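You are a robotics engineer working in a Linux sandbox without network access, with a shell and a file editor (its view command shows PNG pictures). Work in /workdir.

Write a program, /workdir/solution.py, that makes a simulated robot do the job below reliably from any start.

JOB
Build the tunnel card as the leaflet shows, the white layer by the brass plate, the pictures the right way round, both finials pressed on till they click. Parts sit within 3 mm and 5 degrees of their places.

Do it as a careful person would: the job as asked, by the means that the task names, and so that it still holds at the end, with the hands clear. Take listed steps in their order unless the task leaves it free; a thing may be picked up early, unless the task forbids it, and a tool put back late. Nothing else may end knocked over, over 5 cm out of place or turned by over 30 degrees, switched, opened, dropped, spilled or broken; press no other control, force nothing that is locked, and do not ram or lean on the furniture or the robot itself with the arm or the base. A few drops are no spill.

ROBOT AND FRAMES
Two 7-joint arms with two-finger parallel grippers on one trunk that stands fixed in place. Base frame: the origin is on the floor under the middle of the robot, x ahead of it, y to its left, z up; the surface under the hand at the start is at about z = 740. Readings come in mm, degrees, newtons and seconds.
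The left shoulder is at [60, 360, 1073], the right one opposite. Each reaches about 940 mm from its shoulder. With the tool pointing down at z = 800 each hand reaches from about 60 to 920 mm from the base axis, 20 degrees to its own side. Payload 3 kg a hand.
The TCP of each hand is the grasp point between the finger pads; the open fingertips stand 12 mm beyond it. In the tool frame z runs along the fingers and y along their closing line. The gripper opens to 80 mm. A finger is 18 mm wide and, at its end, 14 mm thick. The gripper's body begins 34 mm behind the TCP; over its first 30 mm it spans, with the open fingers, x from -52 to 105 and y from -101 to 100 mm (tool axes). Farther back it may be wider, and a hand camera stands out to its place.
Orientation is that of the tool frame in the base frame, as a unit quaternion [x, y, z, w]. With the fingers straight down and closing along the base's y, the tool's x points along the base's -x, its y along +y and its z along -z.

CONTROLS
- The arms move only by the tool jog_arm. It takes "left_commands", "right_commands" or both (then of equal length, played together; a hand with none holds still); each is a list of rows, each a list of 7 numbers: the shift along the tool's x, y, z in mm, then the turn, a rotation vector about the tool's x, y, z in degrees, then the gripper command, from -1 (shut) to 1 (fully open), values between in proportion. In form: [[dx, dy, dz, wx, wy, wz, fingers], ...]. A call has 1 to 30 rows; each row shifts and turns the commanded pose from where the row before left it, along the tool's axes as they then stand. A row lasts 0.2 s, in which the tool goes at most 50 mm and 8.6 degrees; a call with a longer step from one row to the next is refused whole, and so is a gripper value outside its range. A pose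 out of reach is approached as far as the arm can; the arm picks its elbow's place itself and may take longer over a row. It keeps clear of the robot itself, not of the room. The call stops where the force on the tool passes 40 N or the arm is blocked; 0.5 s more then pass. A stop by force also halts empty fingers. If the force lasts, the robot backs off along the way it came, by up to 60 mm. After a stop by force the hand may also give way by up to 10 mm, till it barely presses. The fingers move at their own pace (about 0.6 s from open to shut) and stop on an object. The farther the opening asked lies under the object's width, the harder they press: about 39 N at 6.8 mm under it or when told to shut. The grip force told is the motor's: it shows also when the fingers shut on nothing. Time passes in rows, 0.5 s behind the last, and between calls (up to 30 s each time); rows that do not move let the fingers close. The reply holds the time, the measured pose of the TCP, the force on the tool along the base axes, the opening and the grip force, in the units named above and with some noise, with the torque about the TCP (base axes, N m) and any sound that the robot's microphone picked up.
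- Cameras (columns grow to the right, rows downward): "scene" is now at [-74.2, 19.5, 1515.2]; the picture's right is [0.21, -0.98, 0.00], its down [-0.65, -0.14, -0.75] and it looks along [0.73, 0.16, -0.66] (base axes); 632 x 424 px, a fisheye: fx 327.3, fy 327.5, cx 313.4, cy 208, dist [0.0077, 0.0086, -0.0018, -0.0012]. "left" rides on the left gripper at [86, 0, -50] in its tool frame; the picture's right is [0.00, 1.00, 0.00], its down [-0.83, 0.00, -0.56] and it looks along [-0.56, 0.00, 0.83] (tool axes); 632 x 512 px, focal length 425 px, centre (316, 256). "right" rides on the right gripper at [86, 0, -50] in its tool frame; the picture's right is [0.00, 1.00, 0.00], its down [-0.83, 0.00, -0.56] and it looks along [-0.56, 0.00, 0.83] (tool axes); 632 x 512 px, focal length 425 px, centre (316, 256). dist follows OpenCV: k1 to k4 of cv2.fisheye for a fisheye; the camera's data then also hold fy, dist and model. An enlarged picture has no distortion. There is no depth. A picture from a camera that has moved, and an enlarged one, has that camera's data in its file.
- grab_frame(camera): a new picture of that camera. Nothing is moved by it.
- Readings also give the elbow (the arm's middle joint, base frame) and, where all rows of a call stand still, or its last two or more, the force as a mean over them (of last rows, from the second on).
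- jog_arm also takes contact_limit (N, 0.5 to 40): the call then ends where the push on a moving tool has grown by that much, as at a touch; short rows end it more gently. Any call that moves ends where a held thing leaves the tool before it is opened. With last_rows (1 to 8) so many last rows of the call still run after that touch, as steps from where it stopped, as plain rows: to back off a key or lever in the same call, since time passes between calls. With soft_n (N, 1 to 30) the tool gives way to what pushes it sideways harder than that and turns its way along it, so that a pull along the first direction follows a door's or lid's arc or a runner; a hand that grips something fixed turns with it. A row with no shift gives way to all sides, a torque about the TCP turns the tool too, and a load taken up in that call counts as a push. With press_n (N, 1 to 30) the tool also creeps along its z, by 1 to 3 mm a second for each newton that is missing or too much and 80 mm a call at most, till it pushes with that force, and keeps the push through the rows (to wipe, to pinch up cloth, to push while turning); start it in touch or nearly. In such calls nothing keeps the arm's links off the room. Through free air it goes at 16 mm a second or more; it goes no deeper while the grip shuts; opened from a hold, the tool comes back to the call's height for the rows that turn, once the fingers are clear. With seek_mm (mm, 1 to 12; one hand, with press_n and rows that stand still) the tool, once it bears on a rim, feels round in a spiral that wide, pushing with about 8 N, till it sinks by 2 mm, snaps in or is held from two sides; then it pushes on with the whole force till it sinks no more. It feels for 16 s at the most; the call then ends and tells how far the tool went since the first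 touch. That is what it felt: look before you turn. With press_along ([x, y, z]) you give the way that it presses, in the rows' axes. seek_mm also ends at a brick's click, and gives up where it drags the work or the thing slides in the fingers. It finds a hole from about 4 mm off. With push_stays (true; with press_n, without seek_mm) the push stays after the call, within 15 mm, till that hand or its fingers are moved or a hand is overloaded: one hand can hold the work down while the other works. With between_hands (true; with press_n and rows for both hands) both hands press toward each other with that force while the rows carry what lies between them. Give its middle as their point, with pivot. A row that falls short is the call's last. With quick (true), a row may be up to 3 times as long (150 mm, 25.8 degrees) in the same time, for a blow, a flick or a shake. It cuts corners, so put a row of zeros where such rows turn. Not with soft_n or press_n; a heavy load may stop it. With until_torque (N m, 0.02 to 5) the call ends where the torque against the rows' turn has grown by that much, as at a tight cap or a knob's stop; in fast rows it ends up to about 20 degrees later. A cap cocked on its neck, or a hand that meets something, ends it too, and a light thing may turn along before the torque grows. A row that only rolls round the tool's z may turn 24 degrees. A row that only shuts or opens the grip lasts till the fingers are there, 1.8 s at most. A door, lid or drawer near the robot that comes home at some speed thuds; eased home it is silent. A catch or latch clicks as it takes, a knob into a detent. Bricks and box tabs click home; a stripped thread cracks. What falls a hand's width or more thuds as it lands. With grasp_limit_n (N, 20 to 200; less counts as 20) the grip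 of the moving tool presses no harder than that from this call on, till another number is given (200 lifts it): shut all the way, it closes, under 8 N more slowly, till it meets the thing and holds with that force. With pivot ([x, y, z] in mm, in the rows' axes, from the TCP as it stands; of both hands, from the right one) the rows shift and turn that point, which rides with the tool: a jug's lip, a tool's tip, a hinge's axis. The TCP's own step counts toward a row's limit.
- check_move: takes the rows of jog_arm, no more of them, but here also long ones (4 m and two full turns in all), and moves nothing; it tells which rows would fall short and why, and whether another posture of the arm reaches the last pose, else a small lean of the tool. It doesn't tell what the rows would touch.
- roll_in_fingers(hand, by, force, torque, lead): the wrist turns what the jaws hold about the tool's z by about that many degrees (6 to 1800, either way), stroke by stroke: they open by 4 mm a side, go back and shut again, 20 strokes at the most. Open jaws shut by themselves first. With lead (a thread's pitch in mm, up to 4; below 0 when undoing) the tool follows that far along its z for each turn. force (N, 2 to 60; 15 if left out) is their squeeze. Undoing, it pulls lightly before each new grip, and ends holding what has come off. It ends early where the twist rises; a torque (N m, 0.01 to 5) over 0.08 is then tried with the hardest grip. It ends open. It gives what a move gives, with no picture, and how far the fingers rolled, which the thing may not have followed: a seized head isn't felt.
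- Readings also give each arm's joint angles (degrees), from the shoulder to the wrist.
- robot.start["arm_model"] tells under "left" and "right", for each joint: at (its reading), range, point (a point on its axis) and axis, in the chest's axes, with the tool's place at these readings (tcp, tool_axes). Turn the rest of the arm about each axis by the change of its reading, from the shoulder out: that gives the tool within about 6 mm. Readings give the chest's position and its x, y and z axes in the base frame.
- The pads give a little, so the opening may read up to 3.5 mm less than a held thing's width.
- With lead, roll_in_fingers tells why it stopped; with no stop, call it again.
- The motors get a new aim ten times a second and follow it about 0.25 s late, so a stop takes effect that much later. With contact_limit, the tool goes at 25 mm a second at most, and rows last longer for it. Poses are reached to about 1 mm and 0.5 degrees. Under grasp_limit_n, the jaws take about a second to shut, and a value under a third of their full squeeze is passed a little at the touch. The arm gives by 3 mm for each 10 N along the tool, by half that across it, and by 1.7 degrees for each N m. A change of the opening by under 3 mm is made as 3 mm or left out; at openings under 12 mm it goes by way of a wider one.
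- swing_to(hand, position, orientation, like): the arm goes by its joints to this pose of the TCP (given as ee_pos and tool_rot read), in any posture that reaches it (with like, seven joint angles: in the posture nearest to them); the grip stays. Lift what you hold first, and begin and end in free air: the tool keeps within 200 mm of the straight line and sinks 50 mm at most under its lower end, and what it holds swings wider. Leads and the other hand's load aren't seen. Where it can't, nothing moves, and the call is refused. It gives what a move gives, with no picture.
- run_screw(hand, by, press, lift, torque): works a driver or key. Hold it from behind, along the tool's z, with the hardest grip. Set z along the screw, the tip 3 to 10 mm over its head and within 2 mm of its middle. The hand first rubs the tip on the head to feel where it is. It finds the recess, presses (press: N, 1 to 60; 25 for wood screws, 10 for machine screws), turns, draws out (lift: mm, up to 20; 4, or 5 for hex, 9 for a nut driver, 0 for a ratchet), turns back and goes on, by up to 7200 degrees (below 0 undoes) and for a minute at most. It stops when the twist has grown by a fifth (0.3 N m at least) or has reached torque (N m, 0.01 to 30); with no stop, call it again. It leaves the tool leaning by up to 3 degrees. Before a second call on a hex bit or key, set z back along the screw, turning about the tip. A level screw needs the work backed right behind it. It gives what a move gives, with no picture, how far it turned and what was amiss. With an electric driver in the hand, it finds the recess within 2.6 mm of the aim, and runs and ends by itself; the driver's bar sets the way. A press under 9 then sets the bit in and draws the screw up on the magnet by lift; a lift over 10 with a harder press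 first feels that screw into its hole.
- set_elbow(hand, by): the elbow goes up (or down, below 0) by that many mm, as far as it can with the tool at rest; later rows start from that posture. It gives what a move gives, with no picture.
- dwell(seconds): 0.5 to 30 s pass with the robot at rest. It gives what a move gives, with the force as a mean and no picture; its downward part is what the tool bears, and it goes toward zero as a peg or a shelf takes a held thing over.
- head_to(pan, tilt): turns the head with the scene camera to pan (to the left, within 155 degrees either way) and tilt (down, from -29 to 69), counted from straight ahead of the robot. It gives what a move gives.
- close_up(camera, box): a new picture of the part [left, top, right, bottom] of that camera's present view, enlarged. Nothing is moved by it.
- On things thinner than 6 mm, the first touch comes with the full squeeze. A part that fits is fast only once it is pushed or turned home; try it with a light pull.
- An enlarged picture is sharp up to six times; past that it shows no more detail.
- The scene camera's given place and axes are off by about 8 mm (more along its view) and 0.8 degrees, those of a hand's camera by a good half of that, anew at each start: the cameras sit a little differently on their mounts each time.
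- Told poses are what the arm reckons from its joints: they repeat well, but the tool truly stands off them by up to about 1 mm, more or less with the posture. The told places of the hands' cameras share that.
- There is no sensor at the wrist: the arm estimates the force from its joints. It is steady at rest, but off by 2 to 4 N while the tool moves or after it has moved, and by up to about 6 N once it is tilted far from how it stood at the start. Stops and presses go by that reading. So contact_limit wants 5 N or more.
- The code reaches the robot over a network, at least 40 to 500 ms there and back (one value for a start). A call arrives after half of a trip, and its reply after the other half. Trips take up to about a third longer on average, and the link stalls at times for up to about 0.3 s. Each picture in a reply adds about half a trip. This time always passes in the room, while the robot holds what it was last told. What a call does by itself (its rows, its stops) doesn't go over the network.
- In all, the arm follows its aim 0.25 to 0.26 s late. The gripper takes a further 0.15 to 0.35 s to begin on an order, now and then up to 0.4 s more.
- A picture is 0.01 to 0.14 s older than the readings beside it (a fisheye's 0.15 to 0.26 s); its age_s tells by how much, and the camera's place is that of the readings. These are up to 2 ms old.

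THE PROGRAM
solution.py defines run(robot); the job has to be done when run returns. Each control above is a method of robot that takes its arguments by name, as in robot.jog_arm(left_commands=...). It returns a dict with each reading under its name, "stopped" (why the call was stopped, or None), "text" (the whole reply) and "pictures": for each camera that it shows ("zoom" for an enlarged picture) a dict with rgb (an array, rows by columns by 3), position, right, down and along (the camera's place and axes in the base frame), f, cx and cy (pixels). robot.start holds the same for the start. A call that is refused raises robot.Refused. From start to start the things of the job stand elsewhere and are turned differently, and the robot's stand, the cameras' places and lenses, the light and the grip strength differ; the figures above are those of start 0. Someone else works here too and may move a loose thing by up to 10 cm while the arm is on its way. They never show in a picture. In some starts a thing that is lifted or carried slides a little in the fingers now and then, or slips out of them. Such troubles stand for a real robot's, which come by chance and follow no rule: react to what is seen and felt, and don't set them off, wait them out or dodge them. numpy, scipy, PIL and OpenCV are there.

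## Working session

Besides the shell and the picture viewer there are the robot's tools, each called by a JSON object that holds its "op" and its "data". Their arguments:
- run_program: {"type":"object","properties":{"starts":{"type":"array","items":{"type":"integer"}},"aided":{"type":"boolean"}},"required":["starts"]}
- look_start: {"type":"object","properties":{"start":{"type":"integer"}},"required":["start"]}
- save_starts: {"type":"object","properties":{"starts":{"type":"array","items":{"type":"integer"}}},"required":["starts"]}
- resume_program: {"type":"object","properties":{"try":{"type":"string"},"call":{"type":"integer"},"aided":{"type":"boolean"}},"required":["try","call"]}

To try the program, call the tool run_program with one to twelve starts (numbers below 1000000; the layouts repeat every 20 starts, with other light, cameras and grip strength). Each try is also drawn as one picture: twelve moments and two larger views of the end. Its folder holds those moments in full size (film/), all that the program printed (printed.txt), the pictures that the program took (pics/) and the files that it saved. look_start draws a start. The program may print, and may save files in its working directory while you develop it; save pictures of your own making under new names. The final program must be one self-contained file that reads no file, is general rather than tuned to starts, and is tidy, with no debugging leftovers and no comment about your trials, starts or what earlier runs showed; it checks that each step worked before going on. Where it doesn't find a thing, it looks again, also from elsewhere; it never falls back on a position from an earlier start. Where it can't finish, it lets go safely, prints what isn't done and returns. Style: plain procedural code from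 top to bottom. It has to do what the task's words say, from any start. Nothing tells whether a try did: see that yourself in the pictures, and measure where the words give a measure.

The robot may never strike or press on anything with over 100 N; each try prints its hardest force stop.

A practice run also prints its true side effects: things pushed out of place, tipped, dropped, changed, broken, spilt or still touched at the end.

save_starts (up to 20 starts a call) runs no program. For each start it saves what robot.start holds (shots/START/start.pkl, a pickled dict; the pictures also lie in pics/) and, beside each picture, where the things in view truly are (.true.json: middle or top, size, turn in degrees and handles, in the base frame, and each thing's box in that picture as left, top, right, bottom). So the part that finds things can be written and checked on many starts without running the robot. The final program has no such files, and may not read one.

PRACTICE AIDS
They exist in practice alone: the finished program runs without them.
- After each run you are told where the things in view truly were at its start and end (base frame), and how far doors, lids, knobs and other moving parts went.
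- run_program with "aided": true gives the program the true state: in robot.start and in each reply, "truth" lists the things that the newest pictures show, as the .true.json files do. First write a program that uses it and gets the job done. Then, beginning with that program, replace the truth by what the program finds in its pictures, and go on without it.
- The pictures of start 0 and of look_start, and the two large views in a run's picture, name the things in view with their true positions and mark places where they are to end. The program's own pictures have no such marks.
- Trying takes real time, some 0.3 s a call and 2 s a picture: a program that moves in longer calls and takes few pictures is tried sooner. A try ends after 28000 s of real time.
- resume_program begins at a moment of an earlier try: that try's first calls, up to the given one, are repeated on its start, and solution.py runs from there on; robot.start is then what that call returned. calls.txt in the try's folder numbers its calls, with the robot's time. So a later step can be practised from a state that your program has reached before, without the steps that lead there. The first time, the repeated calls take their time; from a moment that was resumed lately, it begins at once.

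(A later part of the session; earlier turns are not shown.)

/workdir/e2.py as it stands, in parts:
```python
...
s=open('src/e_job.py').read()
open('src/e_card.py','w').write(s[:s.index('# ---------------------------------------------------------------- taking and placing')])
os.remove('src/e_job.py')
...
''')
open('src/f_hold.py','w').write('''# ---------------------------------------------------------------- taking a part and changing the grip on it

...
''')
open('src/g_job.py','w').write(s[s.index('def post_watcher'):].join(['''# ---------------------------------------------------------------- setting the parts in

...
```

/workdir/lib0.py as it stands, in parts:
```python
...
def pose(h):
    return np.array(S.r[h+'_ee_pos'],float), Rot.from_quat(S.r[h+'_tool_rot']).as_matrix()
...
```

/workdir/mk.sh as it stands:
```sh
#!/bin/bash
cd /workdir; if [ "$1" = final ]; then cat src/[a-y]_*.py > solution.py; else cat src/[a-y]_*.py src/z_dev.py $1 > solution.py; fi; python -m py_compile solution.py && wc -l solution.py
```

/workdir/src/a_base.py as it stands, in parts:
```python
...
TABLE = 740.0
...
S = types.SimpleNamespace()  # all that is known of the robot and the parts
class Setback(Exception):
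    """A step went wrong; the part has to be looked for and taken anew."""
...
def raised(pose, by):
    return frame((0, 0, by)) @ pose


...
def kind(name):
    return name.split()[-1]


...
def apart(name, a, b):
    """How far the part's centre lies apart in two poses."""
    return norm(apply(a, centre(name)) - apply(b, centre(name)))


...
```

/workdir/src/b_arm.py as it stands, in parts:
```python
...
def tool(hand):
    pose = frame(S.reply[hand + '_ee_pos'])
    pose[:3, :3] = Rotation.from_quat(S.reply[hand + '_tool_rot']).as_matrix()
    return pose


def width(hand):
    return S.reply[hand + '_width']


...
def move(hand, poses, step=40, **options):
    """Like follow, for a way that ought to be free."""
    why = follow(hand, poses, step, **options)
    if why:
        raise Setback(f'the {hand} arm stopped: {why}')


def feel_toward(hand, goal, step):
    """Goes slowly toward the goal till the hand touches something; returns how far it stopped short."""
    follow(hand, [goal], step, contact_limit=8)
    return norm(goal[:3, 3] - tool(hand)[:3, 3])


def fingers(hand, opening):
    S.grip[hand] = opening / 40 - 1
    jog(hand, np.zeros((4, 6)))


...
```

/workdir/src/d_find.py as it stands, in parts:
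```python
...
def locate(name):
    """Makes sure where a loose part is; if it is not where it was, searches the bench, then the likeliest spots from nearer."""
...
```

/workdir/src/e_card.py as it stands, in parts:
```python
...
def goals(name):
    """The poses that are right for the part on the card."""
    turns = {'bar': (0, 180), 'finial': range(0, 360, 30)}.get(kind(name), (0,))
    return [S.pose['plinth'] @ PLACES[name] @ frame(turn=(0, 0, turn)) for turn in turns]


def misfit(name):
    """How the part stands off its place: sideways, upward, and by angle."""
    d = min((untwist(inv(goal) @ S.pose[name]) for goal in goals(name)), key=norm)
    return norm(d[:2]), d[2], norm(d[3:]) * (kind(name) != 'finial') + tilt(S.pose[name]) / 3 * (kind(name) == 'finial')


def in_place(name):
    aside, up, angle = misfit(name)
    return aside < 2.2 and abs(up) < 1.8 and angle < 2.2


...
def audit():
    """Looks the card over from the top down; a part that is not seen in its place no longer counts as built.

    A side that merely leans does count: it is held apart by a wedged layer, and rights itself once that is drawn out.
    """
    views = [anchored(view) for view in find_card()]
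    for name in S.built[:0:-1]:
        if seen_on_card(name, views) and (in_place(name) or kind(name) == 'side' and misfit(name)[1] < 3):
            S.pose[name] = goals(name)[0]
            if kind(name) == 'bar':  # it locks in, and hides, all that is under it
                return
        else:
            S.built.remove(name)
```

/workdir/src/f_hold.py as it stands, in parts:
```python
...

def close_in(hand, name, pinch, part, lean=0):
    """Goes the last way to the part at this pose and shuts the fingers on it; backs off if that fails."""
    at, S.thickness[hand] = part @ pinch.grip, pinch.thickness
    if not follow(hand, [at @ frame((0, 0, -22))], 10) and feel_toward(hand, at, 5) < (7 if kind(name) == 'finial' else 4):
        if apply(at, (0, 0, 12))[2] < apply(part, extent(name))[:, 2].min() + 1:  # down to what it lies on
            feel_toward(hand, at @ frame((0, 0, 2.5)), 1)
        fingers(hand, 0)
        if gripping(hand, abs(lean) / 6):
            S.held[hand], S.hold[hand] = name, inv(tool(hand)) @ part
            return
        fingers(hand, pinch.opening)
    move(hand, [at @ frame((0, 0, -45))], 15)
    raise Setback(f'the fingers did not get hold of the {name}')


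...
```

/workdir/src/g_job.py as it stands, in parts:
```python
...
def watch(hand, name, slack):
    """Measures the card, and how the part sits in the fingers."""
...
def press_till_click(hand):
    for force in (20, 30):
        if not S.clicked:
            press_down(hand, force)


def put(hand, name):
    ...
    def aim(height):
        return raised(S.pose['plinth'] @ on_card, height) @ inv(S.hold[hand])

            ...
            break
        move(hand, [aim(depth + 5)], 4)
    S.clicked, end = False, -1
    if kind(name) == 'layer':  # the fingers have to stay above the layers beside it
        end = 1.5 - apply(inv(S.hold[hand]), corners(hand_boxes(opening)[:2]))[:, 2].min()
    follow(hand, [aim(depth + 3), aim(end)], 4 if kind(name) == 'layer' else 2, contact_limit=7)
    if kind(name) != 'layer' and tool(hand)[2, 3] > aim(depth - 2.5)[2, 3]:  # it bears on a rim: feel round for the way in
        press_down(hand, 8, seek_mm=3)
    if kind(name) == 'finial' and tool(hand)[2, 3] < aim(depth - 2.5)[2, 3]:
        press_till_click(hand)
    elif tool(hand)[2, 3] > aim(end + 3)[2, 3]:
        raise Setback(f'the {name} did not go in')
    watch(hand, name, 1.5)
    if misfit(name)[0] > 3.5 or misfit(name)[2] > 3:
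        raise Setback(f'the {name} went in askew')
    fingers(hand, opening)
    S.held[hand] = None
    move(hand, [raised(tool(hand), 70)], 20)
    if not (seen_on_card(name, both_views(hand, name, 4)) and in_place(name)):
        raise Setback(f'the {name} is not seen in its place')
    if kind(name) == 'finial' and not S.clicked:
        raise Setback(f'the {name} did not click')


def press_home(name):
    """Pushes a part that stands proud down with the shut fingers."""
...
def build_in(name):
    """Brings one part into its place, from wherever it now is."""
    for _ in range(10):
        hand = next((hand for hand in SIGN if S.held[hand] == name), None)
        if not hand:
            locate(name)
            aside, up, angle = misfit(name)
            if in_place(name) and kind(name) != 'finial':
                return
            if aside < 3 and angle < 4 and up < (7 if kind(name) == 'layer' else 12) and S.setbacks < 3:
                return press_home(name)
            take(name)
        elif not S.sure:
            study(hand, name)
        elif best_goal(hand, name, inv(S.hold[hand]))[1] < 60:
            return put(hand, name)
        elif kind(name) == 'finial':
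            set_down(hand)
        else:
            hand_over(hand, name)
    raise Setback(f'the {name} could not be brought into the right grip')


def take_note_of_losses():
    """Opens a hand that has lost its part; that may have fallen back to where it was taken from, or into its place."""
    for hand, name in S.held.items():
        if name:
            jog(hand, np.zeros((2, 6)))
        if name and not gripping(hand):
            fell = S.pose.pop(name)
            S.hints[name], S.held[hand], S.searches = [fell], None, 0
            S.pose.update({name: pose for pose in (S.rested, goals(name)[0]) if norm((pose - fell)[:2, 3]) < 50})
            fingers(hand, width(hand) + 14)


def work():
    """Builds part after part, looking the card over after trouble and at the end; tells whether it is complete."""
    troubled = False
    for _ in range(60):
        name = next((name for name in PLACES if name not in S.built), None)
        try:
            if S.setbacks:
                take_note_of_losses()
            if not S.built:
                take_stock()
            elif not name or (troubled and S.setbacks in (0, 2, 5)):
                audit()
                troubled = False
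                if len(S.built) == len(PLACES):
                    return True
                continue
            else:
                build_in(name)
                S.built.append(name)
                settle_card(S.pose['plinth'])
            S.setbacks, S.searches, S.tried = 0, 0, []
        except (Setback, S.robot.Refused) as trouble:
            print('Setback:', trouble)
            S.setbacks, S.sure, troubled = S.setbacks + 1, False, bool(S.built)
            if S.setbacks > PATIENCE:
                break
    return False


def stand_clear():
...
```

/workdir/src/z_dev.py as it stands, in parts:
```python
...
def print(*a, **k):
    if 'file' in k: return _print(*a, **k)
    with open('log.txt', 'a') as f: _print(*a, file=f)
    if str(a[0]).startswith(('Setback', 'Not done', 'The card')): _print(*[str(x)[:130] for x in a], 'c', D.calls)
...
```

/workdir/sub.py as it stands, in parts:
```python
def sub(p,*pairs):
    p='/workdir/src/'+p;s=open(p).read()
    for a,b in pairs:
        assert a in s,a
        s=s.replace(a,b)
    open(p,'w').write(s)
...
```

View /workdir/v/m.png

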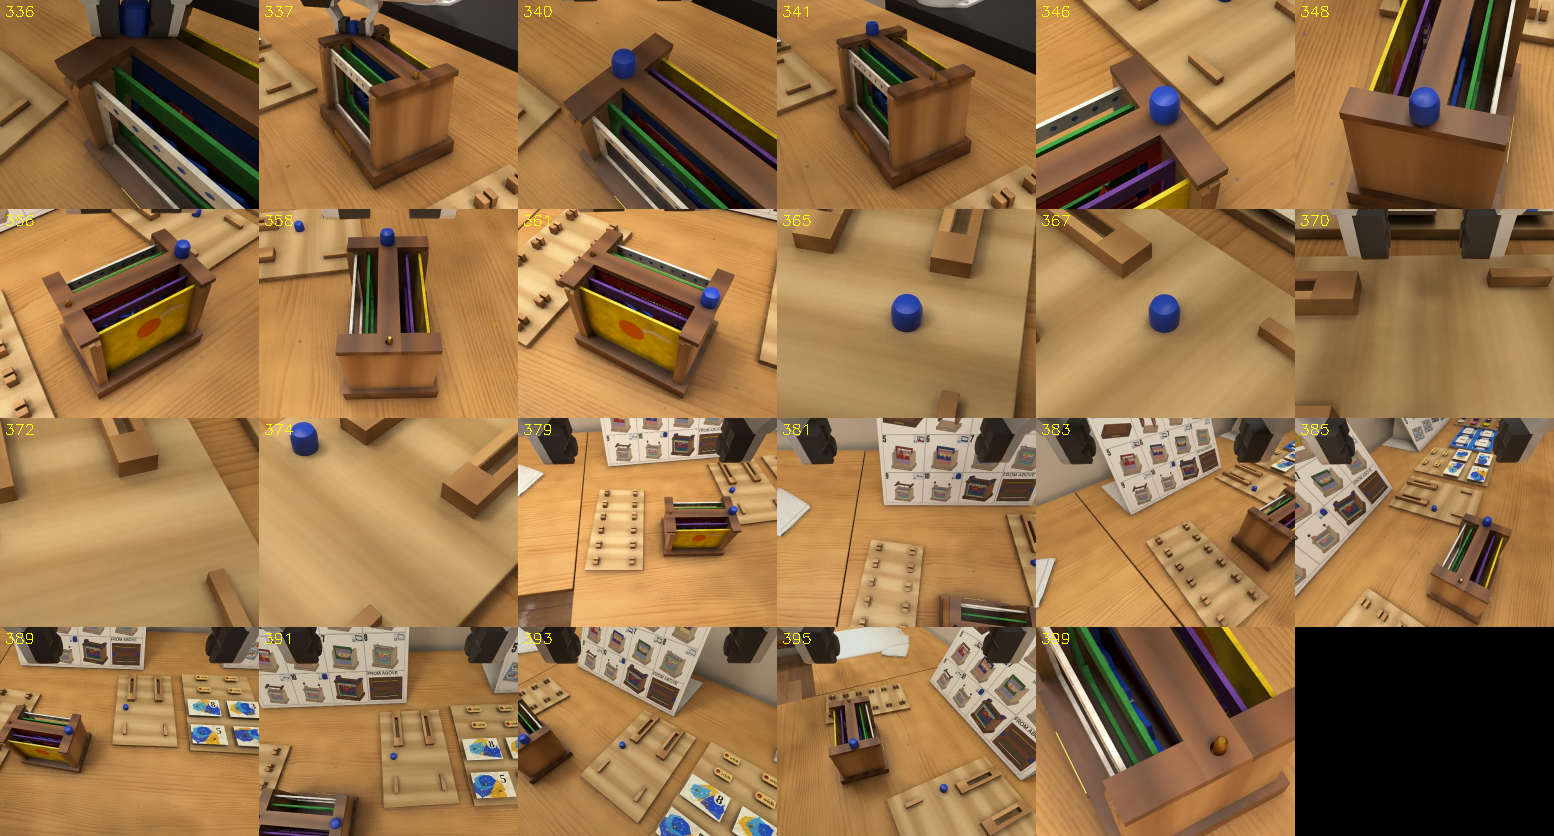

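```bash
cd /workdir && cp -r src bak/src_1030 && cat sub.py && python3 - <<'E'
from sub import *
sub('src/g_job.py',
("""    if kind(name) == 'finial' and tool(hand)[2, 3] < aim(depth - 2.5)[2, 3]:
        press_till_click(hand)
    elif tool(hand)[2, 3] > aim(end + 3)[2, 3]:
        raise Setback(f'the {name} did not go in')
    watch(hand, name, 1.5)
    if misfit(name)[0] > 3.5 or misfit(name)[2] > 3:
        raise Setback(f'the {name} went in askew')
""","""    if kind(name) == 'finial' and (S.clicked or tool(hand)[2, 3] < aim(depth - 2.5)[2, 3]):
        press_till_click(hand)  # it is let go whatever happens: to pull at it now would lift the card
    elif tool(hand)[2, 3] > aim(end + 3)[2, 3]:
        raise Setback(f'the {name} did not go in')
    else:
        watch(hand, name, 1.5)
        if misfit(name)[0] > 3.5 or misfit(name)[2] > 3:
            raise Setback(f'the {name} went in askew')
"""),
("""            locate(name)
            aside, up, angle = misfit(name)
            if in_place(name) and kind(name) != 'finial':
                return
""","""            locate(name)
            aside, up, angle = misfit(name)
            if kind(name) == 'finial' and apart(name, S.pose[name], goals(name)[0]) < 9:  # it is on its pin
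                S.pose[name] = raised(goals(name)[0], 8)
                return press_home(name)
            if in_place(name):
                return
"""),
("""            print('Setback:', trouble)


def run(robot):""","""            print('Setback:', trouble)
            if S.held[hand]:
                feel_toward(hand, raised(tool(hand), TABLE - tool(hand)[2, 3]), 5)
                let_go(hand)


def run(robot):"""),
("""    \"\"\"Lays down whatever is still held and takes both hands away from the card.\"\"\"""",
 """    \"\"\"Lays down whatever is still held, if need be right where it is, and takes both hands away from the card.\"\"\""""),
("""            S.hints[name], S.held[hand], S.searches = [fell], None, 0
""","""            S.hints[name], S.searches = [fell], 0
"""),
("""            fingers(hand, width(hand) + 14)


def work""","""            let_go(hand)


def work"""))
sub('src/f_hold.py',
("""def close_in(""","""def let_go(hand):
    S.held[hand] = None
    fingers(hand, min(width(hand) + 14, 80))


def close_in("""),
("""    S.held[hand] = None
    fingers(hand, width(hand) + 14)
    move(hand, [tool""","""    let_go(hand)
    move(hand, [tool"""))
sub('src/e_card.py',
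("""            if kind(name) == 'bar':  # it locks in, and hides, all that is under it""",
 """            if name in ('first finial', 'top bar'):  # it locks in all that is under it"""))
E
cat > src/r11.py <<'E'
ALARMS = ['top bar', 'first finial', 'first finial', 'second finial', 'second finial']
_seen = seen_on_card
def seen_on_card(name, views):
    ok = _seen(name, views)
    if name in ALARMS:
        ALARMS.remove(name); print('    [test alarm]', name, ok); return False
    return ok
E
./mk.sh src/r11.py; diff bak/src_1030/g_job.py src/g_job.py; cat src/c_see.py
```

```text
def sub(p,*pairs):
    p='/workdir/src/'+p;s=open(p).read()
    for a,b in pairs:
        assert a in s,a
        s=s.replace(a,b)
    open(p,'w').write(s)
def between(p,a,b,new):
    p='/workdir/src/'+p;s=open(p).read();i=s.index(a);j=s.index(b,i+1) if b else len(s)
    open(p,'w').write(s[:i]+new+s[j:])
1703 solution.py
# ---------------------------------------------------------------- pictures and edge fits

MOUNT = frame((86, 0, -50), (0, -34.2, 0)) @ frame(turn=(0, 0, 90))  # a hand's camera in the tool frame


def eye_pose(target, distance, yaw, elevation):
    """The tool pose whose camera faces the target, looking along that yaw and so steeply down."""
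    pose = down((0, 0, 0), yaw, 55.8 - elevation)
    eye = pose @ MOUNT
    pose[:3, 3] = target - distance * eye[:3, 2] - eye[:3, 3]
    return pose


def view_from(hand, pose):
    """The data of the hand's camera at this tool pose, and the hands that may stand in its way."""
    hands = [(pose, hand_boxes(width(hand))[:5]), (tool(OTHER[hand]), hand_boxes(width(OTHER[hand])))]
    return {'hand': hand, 'eye': pose @ MOUNT @ S.mount_error[hand], 'f': 425, 'centre': np.array([316, 256]),
            'size': np.array([632, 512]), 'hands': hands}


def picture(hand, points=None):
    """A view from the hand's camera, enlarged on the points if there are any."""
    view = view_from(hand, tool(hand))
    if points is None:
        shot = S.robot.grab_frame(camera=hand)['pictures'][hand]
    else:
        uv = np.clip(pixels(view, points), 0, view['size'])
        least = max(1 / 6, 85 / norm(points - view['eye'][:3, 3], axis=1).min())
        half = view['centre'] * min(1, max(least, *(np.ptp(uv, axis=0) * 1.1 + 30) / view['size']))
        middle = np.clip((uv.min(0) + uv.max(0)) / 2, half, view['size'] - half)
        box = np.rint(np.r_[middle - half, middle + half]).astype(int).tolist()
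        shot = S.robot.close_up(camera=hand, box=box)['pictures']['zoom']
    told = frame(shot['position'])
    told[:3, :3] = Rotation.from_matrix(np.column_stack([shot['right'], shot['down'], shot['along']])).as_matrix()
    return {**view, 'told': told, 'eye': told @ S.mount_error[hand], 'f': shot['f'],
            'centre': np.array([shot['cx'], shot['cy']]), 'size': np.array(shot['rgb'].shape[1::-1]),
            'image': cv2.GaussianBlur(shot['rgb'].astype(np.float32), (0, 0), 0.7)}


def viewpoint(hand, names, distance, wish):
    """The tool pose that suits the arm, shows most of the parts, and meets the wish (a cost of yaw and elevation)."""
    points = np.vstack([apply(S.pose[name], skin(name, 20)) for name in names])
    target, options = (points.min(0) + points.max(0)) / 2, []
    outward = heading(target - shoulder(hand))
    for turn, elevation, far in itertools.product(range(-105, 106, 15), (30, 42, 54, 66), (0, 60)):
        wanted = eye_pose(target, distance + far, outward + turn, elevation)
        pose = above_all(hand, wanted)
        beyond = apply(pose, corners(hand_boxes(80)))[:, 0].max() - S.back
        cost = strain(hand, pose) + wish(outward + turn, elevation) + abs(turn) / 100 + far / 60 + S.rng.random() * S.setbacks
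        cost += (pose[2, 3] - wanted[2, 3]) / 20 + max(0, beyond) / 3 + max(0, 250 - arm_gap(hand, pose)) / 3
        options.append((cost + 10 * (1 - in_sight(view_from(hand, pose), points, solids(skip=names)).mean()), pose))
    return min(options, key=lambda option: option[0])[1]


def look_round(hand, names, distance, count, enlarged=True):
    """Views of the parts from so many different sides."""
    if S.held[OTHER[hand]] not in names:
        park(OTHER[hand])
    views = []

    def wish(yaw, elevation):
        return abs(elevation - 54) / 20 + sum(max(0, 55 - abs(wrap(yaw - heading(view['eye'][:, 2])))) / 8 for view in views)

    for _ in range(count):
        cross_over(hand, viewpoint(hand, names, distance, wish))
        views.append(picture(hand, outline(names) if enlarged else None))
    return views


def pixels(view, points):
    d = apply(inv(view['eye']), points)
    return view['centre'] + view['f'] * d[..., :2] / np.maximum(d[..., 2:], 1)


def sample(image, uv):
    """The image's values at these pixel places; uv has three axes."""
    uv = (uv - 0.5).astype(np.float32)
    return cv2.remap(image, uv[..., 0], uv[..., 1], cv2.INTER_LINEAR, borderMode=cv2.BORDER_REPLICATE)


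def in_sight(view, points, blockers):
    """Which of the points lie in the picture with nothing in front of them."""
    uv = pixels(view, points)
    seen = ((uv > 3) & (uv < view['size'] - 3)).all(1)
    for pose, boxes in blockers + view['hands']:
        eye = apply(inv(pose), view['eye'][:3, 3])
        rays = apply(inv(pose), points[seen])[:, None] - eye + 1e-9
        t0, t1 = (boxes[:, 0::2] + 0.05 - eye) / rays, (boxes[:, 1::2] - 0.05 - eye) / rays
        enter, leave = np.minimum(t0, t1).max(2), np.maximum(t0, t1).min(2)
        seen[seen] = ~((enter < leave) & (enter < 1) & (leave > 0)).any(1)
    return seen


def post_edges(post, eye):
    """The outline and the rims of a round post, as they show from the eye."""
    x, y, outline = post
    facing = math.atan2(eye[1] - y, eye[0] - x)
    angles = facing + np.linspace(-0.5, 1.5, 17) * math.pi
    rings = [np.column_stack([x + r * np.cos(angles), y + r * np.sin(angles), np.full(17, z)]) for r, z in outline]
    edges = [(a[i], b[i]) for a, b in zip(rings, rings[1:]) for i in (0, 8)]
    for ring, whole in ((rings[0], eye[2] > outline[0][1]), (rings[-1], eye[2] < outline[-1][1])):
        edges += list(zip(ring[:16 if whole else 8], ring[1:]))
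    return np.array(edges)


def visible_pieces(view, poses, blockers):
    """The parts' edges that show in the view, cut into short pieces (base frame)."""
    edges = []
    for name, pose in poses.items():
        eye = apply(inv(pose), view['eye'][:3, 3])
        edges += [apply(pose, e) for e in (SHAPES[name]['edges'], *(post_edges(p, eye) for p in SHAPES[name]['posts']))]
    edges = np.vstack(edges)
    uv, length = pixels(view, edges), norm(edges[:, 1] - edges[:, 0], axis=1)
    counts = np.ceil(np.minimum(norm(uv[:, 1] - uv[:, 0], axis=1) / 28, length / 1.5)).astype(int)
    which = np.repeat(np.arange(len(edges)), counts)
    number = np.arange(len(which)) - np.repeat(np.cumsum(counts) - counts, counts)
    along = (number[:, None] + (0.1, 0.9)) / counts[which, None]
    pieces = edges[which, :1] + (edges[which, 1:] - edges[which, :1]) * along[..., None]
    uv = pixels(view, pieces)
    own = [(pose, SHAPES[name]['boxes']) for name, pose in poses.items()]
    seen = in_sight(view, pieces.reshape(-1, 3), own + blockers).reshape(-1, 2).all(1)
    return pieces[seen & (norm(uv[:, 1] - uv[:, 0], axis=1) > 1.5)]


def edge_profiles(view, pieces, offsets):
    """For each piece: its middle and normal in the picture, and how strong an edge is at each offset across it."""
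    ends = pixels(view, pieces)
    run = ends[:, 1] - ends[:, 0]
    normals = run[:, ::-1] * (-1, 1) / (norm(run, axis=1, keepdims=True) + 1e-9)
    across = normals[:, None] * np.pad(offsets, 2, 'reflect', reflect_type='odd')[:, None]
    colours = sum(sample(view['image'], (ends[:, 0] + run * t)[:, None] + across) for t in np.linspace(0, 1, 7)) / 7
    contrast = norm(colours[:, 4:] - colours[:, :-4], axis=2) / ((colours[:, 4:] + colours[:, :-4]).mean(2) / 2 + 25)
    return ends.mean(1), normals, contrast


def nearest_edges(view, pieces, reach):
    """For each piece: the nearest edge point in the picture, the normal, and a weight that is 0 if there is none."""
    offsets = np.arange(-reach, reach + 0.1, 0.5)
    middles, normals, c = edge_profiles(view, pieces, offsets)
    peak = (c[:, 1:-1] >= c[:, :-2]) & (c[:, 1:-1] > c[:, 2:]) & (c[:, 1:-1] > 0.035)
    weights = peak * c[:, 1:-1] / (c[:, 1:-1] + 0.15)
    i, k = np.arange(len(c)), (weights * np.exp(-2 * (offsets[1:-1] / reach) ** 2)).argmax(1)
    left, top, right = c[i, k], c[i, k + 1], c[i, k + 2]
    offset = offsets[k + 1] + np.clip(0.25 * (left - right) / np.minimum(left - 2 * top + right, -1e-6), -0.5, 0.5)
    return middles + normals * offset[:, None], normals, weights[i, k]


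def best_change(x, step, slopes, strength, offsets):
    """Random search, ever finer, for the change of x that lays most pieces on edges."""
    rng, best = np.random.default_rng(0), np.zeros((1, 6))
    pitch = offsets[1] - offsets[0]
    spread = norm(slopes, axis=1).mean() / pitch
    while True:
        size = max(1, int(step * spread / 4))
        blurred = gaussian_filter1d(maximum_filter1d(strength, size, axis=1), size / 2, axis=1)
        tries = np.vstack([best, best[rng.integers(len(best), size=3000)] + step * rng.normal(size=(3000, 6))])
        k = np.clip(np.rint((tries @ slopes.T - offsets[0]) / pitch).astype(int), 0, len(offsets) - 1)
        score = blurred[np.arange(len(slopes)), k].mean(1) - 0.002 * ((x + tries) ** 2).sum(1)
        best = tries[np.argsort(-score)[:40]]
        if step * spread < 1.2:
            return best[0]
        step *= 0.6


def fit(views, poses, sigma, about):
    """Moves the parts together till their edges match the views.

    sigma tells how far they may be off along and round the axes of the frame `about`.
    Returns the motion and the share of their edges that the pictures then bear out.
    """
    blockers, x = solids(skip=poses), np.zeros(6)

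    def motion(x):
        return about @ twist(x * sigma) @ inv(about)

    def sighting(view, reach):
        pieces = visible_pieces(view, {name: motion(x) @ pose for name, pose in poses.items()}, blockers)
        if len(pieces) < 6:
            return None
        points, normals, weights = nearest_edges(view, pieces, reach)
        middles = pixels(view, pieces).mean(1)
        nudged = [pixels(view, apply(motion(x + 0.01 * d) @ inv(motion(x)), pieces)).mean(1) for d in np.eye(6)]
        slopes = ((np.array(nudged) - middles) * normals).sum(2).T / 0.01
        return view, pieces, slopes, ((points - middles) * normals).sum(1), weights

    for step, reach in ((1.3, 3), (0.6, 3), (0.3, 3), (0, 6), (0, 3), (0, 3)):
        seen = [s for s in (sighting(view, reach) for view in views) if s]
        if not seen:
            return np.eye(4), 0.0
        slopes, gaps, weights = (np.concatenate([s[i] for s in seen]) for i in (2, 3, 4))
        if step:
            offsets = np.arange(-120, 121) * max(0.5, step * norm(slopes, axis=1).mean() / 50)
            contrast = np.vstack([edge_profiles(view, pieces, offsets)[2] for view, pieces, *_ in seen])
            x = x + best_change(x, step, slopes, contrast / (contrast + 0.15), offsets)
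            continue
        for _ in range(4):
            trust = weights / (1 + (4 * gaps / reach) ** 2) * min(1, 40 * len(seen) / len(gaps))
            change = np.linalg.solve(slopes.T * trust @ slopes + np.eye(6), slopes.T * trust @ gaps - x)
            x, gaps = x + change, gaps - slopes @ change
    return motion(x), float(np.mean((weights > 0) & (np.abs(gaps) < 1.5)))


def measure(views, names, sigma, about=None, least=0.6):
    """Corrects the poses of these parts by the views; tells whether they show them there."""
    poses = {name: S.pose[name] for name in names}
    motion, share = fit(views, poses, sigma, poses[names[0]] if about is None else about)
    if share < least:
        return False
    S.pose.update({name: motion @ pose for name, pose in poses.items()})
    return TrueTraceback (most recent call last):
  File "<stdin>", line 2, in <module>
  File "/workdir/sub.py", line 2, in sub
    p='/workdir/src/'+p;s=open(p).read()
                          ~~~~^^^
FileNotFoundError: [Errno 2] No such file or directory: '/workdir/src/src/g_job.py'
```

```bash
cd /workdir && python3 - <<'E'
from sub import *
sub('g_job.py',
("""    if kind(name) == 'finial' and tool(hand)[2, 3] < aim(depth - 2.5)[2, 3]:
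        press_till_click(hand)
    elif tool(hand)[2, 3] > aim(end + 3)[2, 3]:
        raise Setback(f'the {name} did not go in')
    watch(hand, name, 1.5)
    if misfit(name)[0] > 3.5 or misfit(name)[2] > 3:
        raise Setback(f'the {name} went in askew')
""","""    if kind(name) == 'finial' and (S.clicked or tool(hand)[2, 3] < aim(depth - 2.5)[2, 3]):
        press_till_click(hand)  # it is let go whatever happens: to pull at it now would lift the card
    elif tool(hand)[2, 3] > aim(end + 3)[2, 3]:
        raise Setback(f'the {name} did not go in')
    else:
        watch(hand, name, 1.5)
        if misfit(name)[0] > 3.5 or misfit(name)[2] > 3:
            raise Setback(f'the {name} went in askew')
"""),
("""            locate(name)
            aside, up, angle = misfit(name)
            if in_place(name) and kind(name) != 'finial':
                return
""","""            locate(name)
            aside, up, angle = misfit(name)
            if kind(name) == 'finial' and apart(name, S.pose[name], goals(name)[0]) < 9:  # it is on its pin
                S.pose[name] = raised(goals(name)[0], 8)
                return press_home(name)
            if in_place(name):
                return
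"""),
("""            print('Setback:', trouble)


def run(robot):""","""            print('Setback:', trouble)
            if S.held[hand]:
                feel_toward(hand, raised(tool(hand), TABLE - tool(hand)[2, 3]), 5)
                let_go(hand)


def run(robot):"""),
("""    \"\"\"Lays down whatever is still held and takes both hands away from the card.\"\"\"""",
 """    \"\"\"Lays down whatever is still held, if need be right where it is, and takes both hands away from the card.\"\"\""""),
("""            S.hints[name], S.held[hand], S.searches = [fell], None, 0
""","""            S.hints[name], S.searches = [fell], 0
"""),
("""            fingers(hand, width(hand) + 14)


def work""","""            let_go(hand)


def work"""))
sub('f_hold.py',
("""    S.held[hand] = None
    fingers(hand, width(hand) + 14)
    move(hand, [tool""","""    let_go(hand)
    move(hand, [tool"""),
("""def close_in(""","""def let_go(hand):
    S.held[hand] = None
    fingers(hand, min(width(hand) + 14, 80))


def close_in("""))
sub('e_card.py',
("""            if kind(name) == 'bar':  # it locks in, and hides, all that is under it""",
 """            if name in ('first finial', 'top bar'):  # it locks in all that is under it"""))
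E
./mk.sh src/r11.py; diff -r bak/src_1030 src | grep -v pyc | head -80
```

```text
1714 solution.py
diff -r bak/src_1030/e_card.py src/e_card.py
144c144
<             if kind(name) == 'bar':  # it locks in, and hides, all that is under it
---
>             if name in ('first finial', 'top bar'):  # it locks in all that is under it
diff -r bak/src_1030/f_hold.py src/f_hold.py
150a151,155
> def let_go(hand):
>     S.held[hand] = None
>     fingers(hand, min(width(hand) + 14, 80))
> 
> 
252,253c257
<     S.held[hand] = None
<     fingers(hand, width(hand) + 14)
---
>     let_go(hand)
diff -r bak/src_1030/g_job.py src/g_job.py
69,70c69,70
<     if kind(name) == 'finial' and tool(hand)[2, 3] < aim(depth - 2.5)[2, 3]:
<         press_till_click(hand)
---
>     if kind(name) == 'finial' and (S.clicked or tool(hand)[2, 3] < aim(depth - 2.5)[2, 3]):
>         press_till_click(hand)  # it is let go whatever happens: to pull at it now would lift the card
73,75c73,76
<     watch(hand, name, 1.5)
<     if misfit(name)[0] > 3.5 or misfit(name)[2] > 3:
<         raise Setback(f'the {name} went in askew')
---
>     else:
>         watch(hand, name, 1.5)
>         if misfit(name)[0] > 3.5 or misfit(name)[2] > 3:
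>             raise Setback(f'the {name} went in askew')
108c109,112
<             if in_place(name) and kind(name) != 'finial':
---
>             if kind(name) == 'finial' and apart(name, S.pose[name], goals(name)[0]) < 9:  # it is on its pin
>                 S.pose[name] = raised(goals(name)[0], 8)
>                 return press_home(name)
>             if in_place(name):
131c135
<             S.hints[name], S.held[hand], S.searches = [fell], None, 0
---
>             S.hints[name], S.searches = [fell], 0
133c137
<             fingers(hand, width(hand) + 14)
---
>             let_go(hand)
166c170
<     """Lays down whatever is still held and takes both hands away from the card."""
---
>     """Lays down whatever is still held, if need be right where it is, and takes both hands away from the card."""
174a179,181
>             if S.held[hand]:
>                 feel_toward(hand, raised(tool(hand), TABLE - tool(hand)[2, 3]), 5)
>                 let_go(hand)
Only in src: r11.py
```

{"op": "run_program", "data": {"starts": [407], "aided": true}}

```text
start 407: the program ran to its end; ended at 848 s after 423 calls; force stops 0; side effects: none; picture: runs/035_start407/film.png
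truly, at the start (base frame, mm): tunnel card plinth middle [705.0, 11.0, 750.0], turned -165.0 degrees; yellow sky layer middle [646.0, 179.0, 791.0], turned -90.0 degrees; purple cliff layer middle [772.0, 180.0, 791.0], turned -90.0 degrees; red boat layer middle [562.0, 178.0, 791.0], turned -90.0 degrees; blue wave layer middle [688.0, 179.0, 791.0], turned -90.0 degrees; green dune layer middle [605.0, 179.0, 791.0], turned -90.0 degrees; white window layer middle [728.0, 179.0, 791.0], turned -90.0 degrees; grooved side middle [731.0, -151.0, 806.0], turned -80.0 degrees; grooved side middle [746.0, -230.0, 806.0], turned -80.0 degrees; top bar middle [595.0, -217.0, 760.0], turned -80.0 degrees; blue finial middle [647.0, -183.0, 756.0], turned -80.0 degrees; blue finial middle [676.0, -246.0, 756.0], turned 138.0 degrees; frame rest middle [671.0, -203.0, 750.0], turned -80.0 degrees; number five card middle [658.0, -403.0, 762.0], turned -90.0 degrees; layer stand middle [667.0, 179.0, 751.0], turned -90.0 degrees; number eight card middle [744.0, -403.0, 762.0], turned -90.0 degrees
truly, at the end (base frame, mm): tunnel card plinth middle [705.0, 11.0, 750.0], turned -165.0 degrees; yellow sky layer middle [715.0, -23.0, 802.0], turned -165.0 degrees; purple cliff layer middle [712.0, -10.0, 802.0], turned -165.0 degrees; red boat layer middle [708.0, 4.0, 802.0], turned -165.0 degrees; blue wave layer middle [704.0, 17.0, 802.0], turned -165.0 degrees; green dune layer middle [701.0, 31.0, 802.0], turned -165.0 degrees; white window layer middle [697.0, 44.0, 802.0], turned -165.0 degrees; grooved side middle [765.0, 26.0, 805.0], turned -165.0 degrees; grooved side middle [646.0, -5.0, 805.0], turned 15.0 degrees; top bar middle [706.0, 10.0, 851.0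], turned 15.0 degrees; blue finial middle [644.0, -6.0, 862.0], turned 146.0 degrees; blue finial middle [767.0, 27.0, 862.0], turned -177.0 degrees; number nine card middle [658.0, -515.0, 762.0], turned -90.0 degrees; number five card middle [658.0, -403.0, 762.0], turned -90.0 degrees; number three card middle [744.0, -515.0, 762.0], turned -90.0 degrees; number eight card middle [744.0, -403.0, 762.0], turned -90.0 degrees
Setback: the top bar is not seen in its place c 277
Setback: the first finial is not seen in its place c 314
Setback: the second finial is not seen in its place c 377
The card is built. c 423
end t 847.6 real 1439 calls 423
```

```bash
cd /workdir && awk '/build_in \(top bar\)/{f=1} f' runs/035_start407/log.txt | grep -v "plinth+" | cut -c1-170 | head -120
```

```text
  build_in (top bar) c 250 t 477.0
    v[107, 108] top bar 0.99/[128, 120] d [0.2 0.3 0.8 0.1 0.1 0. ] vs [-0.1  0.3  0.2] tilt 0/0 yaw -80/-80
    v[107, 108] top bar 0.99/[128, 120] d [-0.2 -0.3  0.8 -0.1 -0.1  0. ] vs [-0.1  0.3  0.2] tilt 0/0 yaw 100/-80
    ratings (top bar [ 594.9 -216.7  763.2    0.1   -0.   -79.7] (v107 v108) 0.70) -> (0.98 0.99)
    inspect (top bar) -> True
    misfit (top bar) -> (252.62 -89.72 85.13)
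    misfit (top bar) -> (252.62 -89.72 85.13)
  take (top bar) c 255 t 491.3
    plan (top bar) -> (right ([  0.   0.   4.   0. 180.   0.] 20 40 0.00) 0)
    v[109] top bar 0.99/[110] d [ 0.2  0.   0.3 -0.   0.2 -0. ] vs [0.  0.2 0.5] tilt 0/0 yaw -80/-80
  put (right top bar) c 263 t 505.4
    v[110, 111] top bar 0.86/[85, 70] d [-0.6  0.4 -0.1  0.1  0.1 -0. ] vs [0.  0.  0.3] tilt 0/1 yaw 15/15
    v[112, 113] top bar 0.91/[85, 73] d [ 0.1  0.4  0.1  0.  -0.1  0. ] vs [-0.   0.4  0.8] tilt 0/1 yaw 15/15
    v[114, 115] top bar 0.96/[80, 67] d [-0.2  0.3 -0.1 -0.2 -0.2 -0. ] vs [0.5 0.7 0.5] tilt 0/0 yaw 15/15
    misfit (top bar) -> (0.33 1.24 0.41)
    misfit (top bar) -> (0.33 1.24 0.41)
    v[116, 117] top bar 0.97/[98, 91] d [ 0.   0.7  0.1 -0.   0.   0.1] vs [0.5 0.8 0.2] tilt 0/0 yaw -165/15
    v[116, 117] top bar 0.97/[98, 91] d [ 0.   0.7 -3.9  0.   0.   0.1] vs [0.5 0.8 0.3] tilt 0/0 yaw -165/15
    v[116, 117] top bar 0.66/[96, 93] d [-0.2  0.7 -4.5  0.1  2.8  0.1] vs [0.6 0.8 3.6] tilt 3/0 yaw -165/15
    v[116, 117] top bar 0.61/[97, 94] d [-0.2  0.7 -4.6 -0.   6.1  0.1] vs [0.4 0.8 7.5] tilt 6/0 yaw -165/15
    v[116, 117] top bar 0.45/[107, 98] d [ 2.1 -0.4 -0.3 -0.   0.1  0.1] vs [-1.7  1.3 15.8] tilt 0/0 yaw -165/15
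    [test alarm] top bar True
Setback: the top bar is not seen in its place
  build_in (top bar) c 277 t 525.3
    v[118, 119] top bar 0.97/[121, 119] d [-0.4  0.6  0.3  0.1 -0.1  0. ] vs [0.9 1.  0.5] tilt 0/0 yaw -165/15
    v[118, 119] top bar 0.97/[121, 119] d [ 0.4 -0.6  0.3 -0.1  0.1  0. ] vs [0.9 1.  0.5] tilt 0/0 yaw 15/15
    ratings (top bar [ 705.9   10.   854.5   -0.     0.1 -164.8] (v118 v119) 0.70) -> (1.00 0.94)
    inspect (top bar) -> True
    misfit (top bar) -> (0.70 0.34 0.11)
    misfit (top bar) -> (0.70 0.34 0.11)
  audit () c 282 t 538.2
    v[120, 121, 122] top bar 0.96/[93, 103, 94] d [ 0.   0.6 -0.   0.1  0.   0.1] vs [0.7 0.9 0.2] tilt 0/0 yaw -165/15
    v[120, 121, 122] top bar 0.95/[94, 104, 94] d [ 0.   0.6 -4.   0.1  0.   0.1] vs [0.7 0.9 0.2] tilt 0/0 yaw -165/15
    v[120, 121, 122] top bar 0.96/[96, 106, 94] d [ 0.   0.6 -7.9  0.1  0.   0.1] vs [0.7 0.9 0.3] tilt 0/0 yaw -165/15
    v[120, 121, 122] top bar 0.50/[101, 115, 100] d [ 0.2  0.7 -6.   0.1  0.1  0.1] vs [0.6 0.8 6.2] tilt 0/0 yaw -165/15
    v[120, 121, 122] top bar 0.57/[85, 114, 91] d [ 0.4  0.7 -4.5  0.   9.4  0. ] vs [-0.1  0.5 11.7] tilt 9/0 yaw -165/15
    misfit (top bar) -> (0.63 -0.03 0.11)
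  build_in (first finial) c 288 t 550.4
    v[123, 124] first finial 1.00/[30, 28] d [0.3 0.5 0.7 0.  0.  0. ] vs [ 0.8  0.3 -0. ] tilt 0/0 yaw 0/138
    v[123, 124] first finial 0.46/[37, 34] d [ 0.2 -0.3  2.1  0.   0.   0. ] vs [ 0.8  0.2 -2.8] tilt 180/0 yaw 0/138
    ratings (first finial [ 676.8 -245.7  764.2    0.     0.     0. ] (v123 v124) 0.70) -> (1.00 1.00)
    inspect (first finial) -> True
    misfit (first finial) -> (287.69 -104.39 0.00)
    misfit (first finial) -> (287.69 -104.39 0.00)
  take (first finial) c 294 t 567.0
    plan (first finial) -> (right ([ -1.6   0.4  -0.6  22.2 168.6  -1.9] 16 28 1.67) 0)
    v[125] first finial 1.00/[30] d [-0.  -0.1  0.1  0.   0.   0. ] vs [0.8 0.2 0.1] tilt 0/0 yaw 0/138
  put (right first finial) c 301 t 579.3
    v[126, 127] first finial 0.96/[25, 3] d [-0.6  0.6 -1.1 -0.1 -0.4 -0. ] vs [ 0.9  0.2 -0. ] tilt 1/1 yaw 45/-177
    v[128, 129] first finial 1.00/[23, 3] d [-0.1  0.3  0.5  0.1  0.1 -0. ] vs [ 0.4  0.3 -0.5] tilt 0/1 yaw 45/-176
  press_till_click (right) c 309 t 592.7
    [heard] heard: snap c 310
    v[130, 131] first finial 0.94/[28, 26] d [-0.4  0.1  0.3  0.1 -0.5 -0. ] vs [ 0.4  0.1 -0.5] tilt 0/0 yaw -165/-176
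    v[130, 131] first finial 0.94/[28, 26] d [-0.3  0.1 -3.6  0.1 -0.4 -0. ] vs [ 0.2  0.1 -0.4] tilt 0/0 yaw -165/-176
    v[130, 131] first finial 0.46/[30, 26] d [-0.5  0.2  3.4 -0.1 -0.4  0. ] vs [ 0.4  0.  10.6] tilt 0/0 yaw -165/-176
    v[130, 131] first finial 0.48/[30, 26] d [-0.2  0.2  0.1  0.1  1.  -0. ] vs [ 0.  -0.1 11.3] tilt 1/0 yaw -165/-176
    v[130, 131] first finial 0.45/[30, 26] d [ 0.2  0.2 -3.5  0.1  1.3 -0. ] vs [-0.5 -0.2 11.7] tilt 1/0 yaw -165/-176
    [test alarm] first finial True
Setback: the first finial is not seen in its place
  build_in (first finial) c 314 t 599.7
    v[132, 133] first finial 1.00/[30, 30] d [-1.4 -0.4  0.3  0.1 -0.1  0. ] vs [ 1.1  0.8 -0.5] tilt 0/0 yaw -165/-176
    v[132, 133] first finial 0.45/[30, 30] d [-1.3  0.4  1.9  0.1 -0.1  0. ] vs [ 1.1  0.8 -2.7] tilt 180/0 yaw -165/-176
    ratings (first finial [ 768.1   27.8  869.7   -0.2   -0.1 -164.9] (v132 v133) 0.70) -> (1.00 1.00)
    inspect (first finial) -> True
    misfit (first finial) -> (1.44 0.27 0.04)
  press_home (first finial) c 319 t 612.9
    misfit (first finial) -> (0.01 8.00 0.03)
  press_till_click (left) c 322 t 620.6
    v[134, 135] first finial 0.97/[29, 30] d [-0.6 -0.1  0.5  0.   0.   0. ] vs [ 0.5  0.4 -0.3] tilt 0/0 yaw -165/-176
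    v[134, 135] first finial 0.53/[30, 30] d [-0.6  0.1  1.8  0.  -0.2 -0. ] vs [ 0.4  0.3 -2.6] tilt 180/0 yaw -165/-176
    ratings (first finial [ 767.5   27.4  869.9    0.1    0.1 -164.9] (v134 v135) 0.70) -> (0.97 0.97)
    inspect (first finial) -> True
    misfit (first finial) -> (0.64 0.47 0.03)
  audit () c 329 t 634.1
    v[136, 137, 138] first finial 0.97/[27, 28, 22] d [-0.2  0.   0.2  0.1  0.5  0. ] vs [ 0.4  0.1 -0.7] tilt 0/0 yaw -165/-176
    v[136, 137, 138] first finial 0.97/[27, 28, 22] d [-0.2 -0.  -3.7  0.1  0.6  0. ] vs [ 0.4  0.1 -0.6] tilt 1/0 yaw -165/-176
    v[136, 137, 138] first finial 0.97/[27, 28, 22] d [-0.2 -0.1 -7.6  0.1  0.7  0. ] vs [ 0.4  0.2 -0.6] tilt 1/0 yaw -165/-176
    v[136, 137, 138] first finial 0.52/[27, 28, 8] d [ 0.3  0.5  3.  -0.   0.3 -0. ] vs [ 0.1 -0.6 14.1] tilt 0/0 yaw -165/-176
    v[136, 137, 138] first finial 0.51/[27, 28, 8] d [ 0.6 -0.1 -0.4 -0.   0.6 -0. ] vs [-0.4 -0.  14.7] tilt 1/0 yaw -165/-176
    [test alarm] first finial True
    v[136, 137, 138] top bar 0.96/[86, 96, 86] d [ 0.1  0.4 -0.1  0.  -0.  -0.1] vs [0.5 1.1 0.1] tilt 0/0 yaw -165/15
    v[136, 137, 138] top bar 0.96/[86, 96, 88] d [ 0.1  0.4 -4.1  0.1 -0.  -0.1] vs [0.5 1.1 0.2] tilt 0/0 yaw -165/15
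    v[136, 137, 138] top bar 0.97/[88, 98, 88] d [ 0.1  0.4 -8.   0.  -0.  -0.1] vs [0.5 1.1 0.2] tilt 0/0 yaw -165/15
    v[136, 137, 138] top bar 0.66/[87, 93, 85] d [-0.   0.3 -8.7 -0.   2.8 -0.1] vs [0.5 1.1 3.5] tilt 3/0 yaw -165/15
    v[136, 137, 138] top bar 0.54/[95, 112, 83] d [ 0.5  0.3 -4.3 -0.1  9.7 -0. ] vs [-0.5  0.9 11.9] tilt 10/0 yaw -165/15
    misfit (top bar) -> (0.39 -0.13 0.14)
  build_in (first finial) c 335 t 645.5
    v[139, 140] first finial 0.98/[30, 30] d [-0.2 -0.5  0.6  0.1  0.1 -0. ] vs [ 0.3  0.5 -0.4] tilt 0/0 yaw -165/-176
    v[139, 140] first finial 0.48/[30, 30] d [-0.1  0.4  1.7  0.  -0.3 -0. ] vs [ 0.3  0.5 -2.6] tilt 180/0 yaw -165/-176
    ratings (first finial [ 767.3   27.5  869.9    0.1    0.  -165. ] (v139 v140) 0.70) -> (1.00 0.97)
    inspect (first finial) -> True
    misfit (first finial) -> (0.50 0.59 0.04)
  press_home (first finial) c 339 t 657.2
    misfit (first finial) -> (0.01 8.00 0.03)
  press_till_click (left) c 342 t 664.7
    v[141, 142] first finial 0.98/[28, 30] d [-0.2 -0.1  0.4  0.1  0.2  0. ] vs [ 0.4  1.2 -0.6] tilt 0/0 yaw -165/-176
    v[141, 142] first finial 0.58/[30, 30] d [-0.1  0.1  2.1  0.1 -0.7  0. ] vs [ 0.4  1.2 -3. ] tilt 179/0 yaw -165/-176
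    ratings (first finial [ 767.4   27.1  869.7    0.3    0.  -165. ] (v141 v142) 0.70) -> (1.00 0.97)
    inspect (first finial) -> True
    misfit (first finial) -> (0.17 0.39 0.06)
  build_in (second finial) c 349 t 678.1
    v[143, 144] second finial 1.00/[30, 28] d [-0.1  0.1  0.8  0.   0.   0. ] vs [ 0.6  0.4 -0.2] tilt 0/0 yaw 0/-80
    v[143, 144] second finial 0.54/[35, 34] d [-0.   0.   2.1  0.   0.   0. ] vs [ 0.7  0.2 -3.1] tilt 180/0 yaw 0/-80
    ratings (second finial [ 647.6 -182.6  764.1    0.     0.     0. ] (v143 v144) 0.70) -> (1.00 1.00)
    inspect (second finial) -> True
    misfit (second finial) -> (176.66 -104.85 0.00)
    misfit (second finial) -> (176.66 -104.85 0.00)
  take (second finial) c 354 t 690.0
    plan (second finial) -> (right ([   0.     0.    -0.5  127.3 -127.3    0. ] 16 28 0.00) 0)
    v[145] second finial 0.97/[30] d [-0.2  0.5  0.2  0.   0.   0. ] vs [ 0.5  0.8 -0. ] tilt 0/0 yaw 0/-80
  put (right second finial) c 361 t 704.9
    v[146, 147] second finial 1.00/[22, 18] d [ 0.6  0.3  0.  -0.1  0.9  0. ] vs [ 0.7 -0.4 -0.8] tilt 1/0 yaw -135/146
    v[148, 149] second finial 0.97/[22, 14] d [ 0.1  0.4 -0.7 -0.1 -0.1  0. ] vs [ 0.1  0.3 -0.4] tilt 0/0 yaw -135/146
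    v[150, 151] second finial 0.97/[25, 14] d [-0.1  0.6 -0.  -0.1  0.   0. ] vs [ 0.1  0.4 -0.5] tilt 0/0 yaw -135/146
  press_till_click (right) c 372 t 722.4
    [heard] heard: snap c 373
    v[152, 153] second finial 0.98/[28, 28] d [ 0.5  0.1  0.2  0.1  0.3 -0. ] vs [ 0.2  0.4 -0.6] tilt 0/1 yaw -165/146
    v[152, 153] second finial 0.98/[28, 28] d [ 0.5  0.  -3.7  0.1  0.3 -0. ] vs [ 0.1  0.5 -0.5] tilt 0/1 yaw -165/146
    v[152, 153] second finial 0.52/[28, 28] d [ 0.4 -0.2 -1.6  0.   0.1 -0. ] vs [0.2 0.7 5.7] tilt 0/1 yaw -165/146
    v[152, 153] second finial 0.50/[28, 28] d [-0.7  0.4  1.9 -0.1 -1.3 -0. ] vs [ 1.7  0.5 13.1] tilt 1/1 yaw -165/146
```

```bash
cd /workdir && ./mk.sh final && cp solution.py bak/solution_036.py
```

```text
1585 solution.py
```

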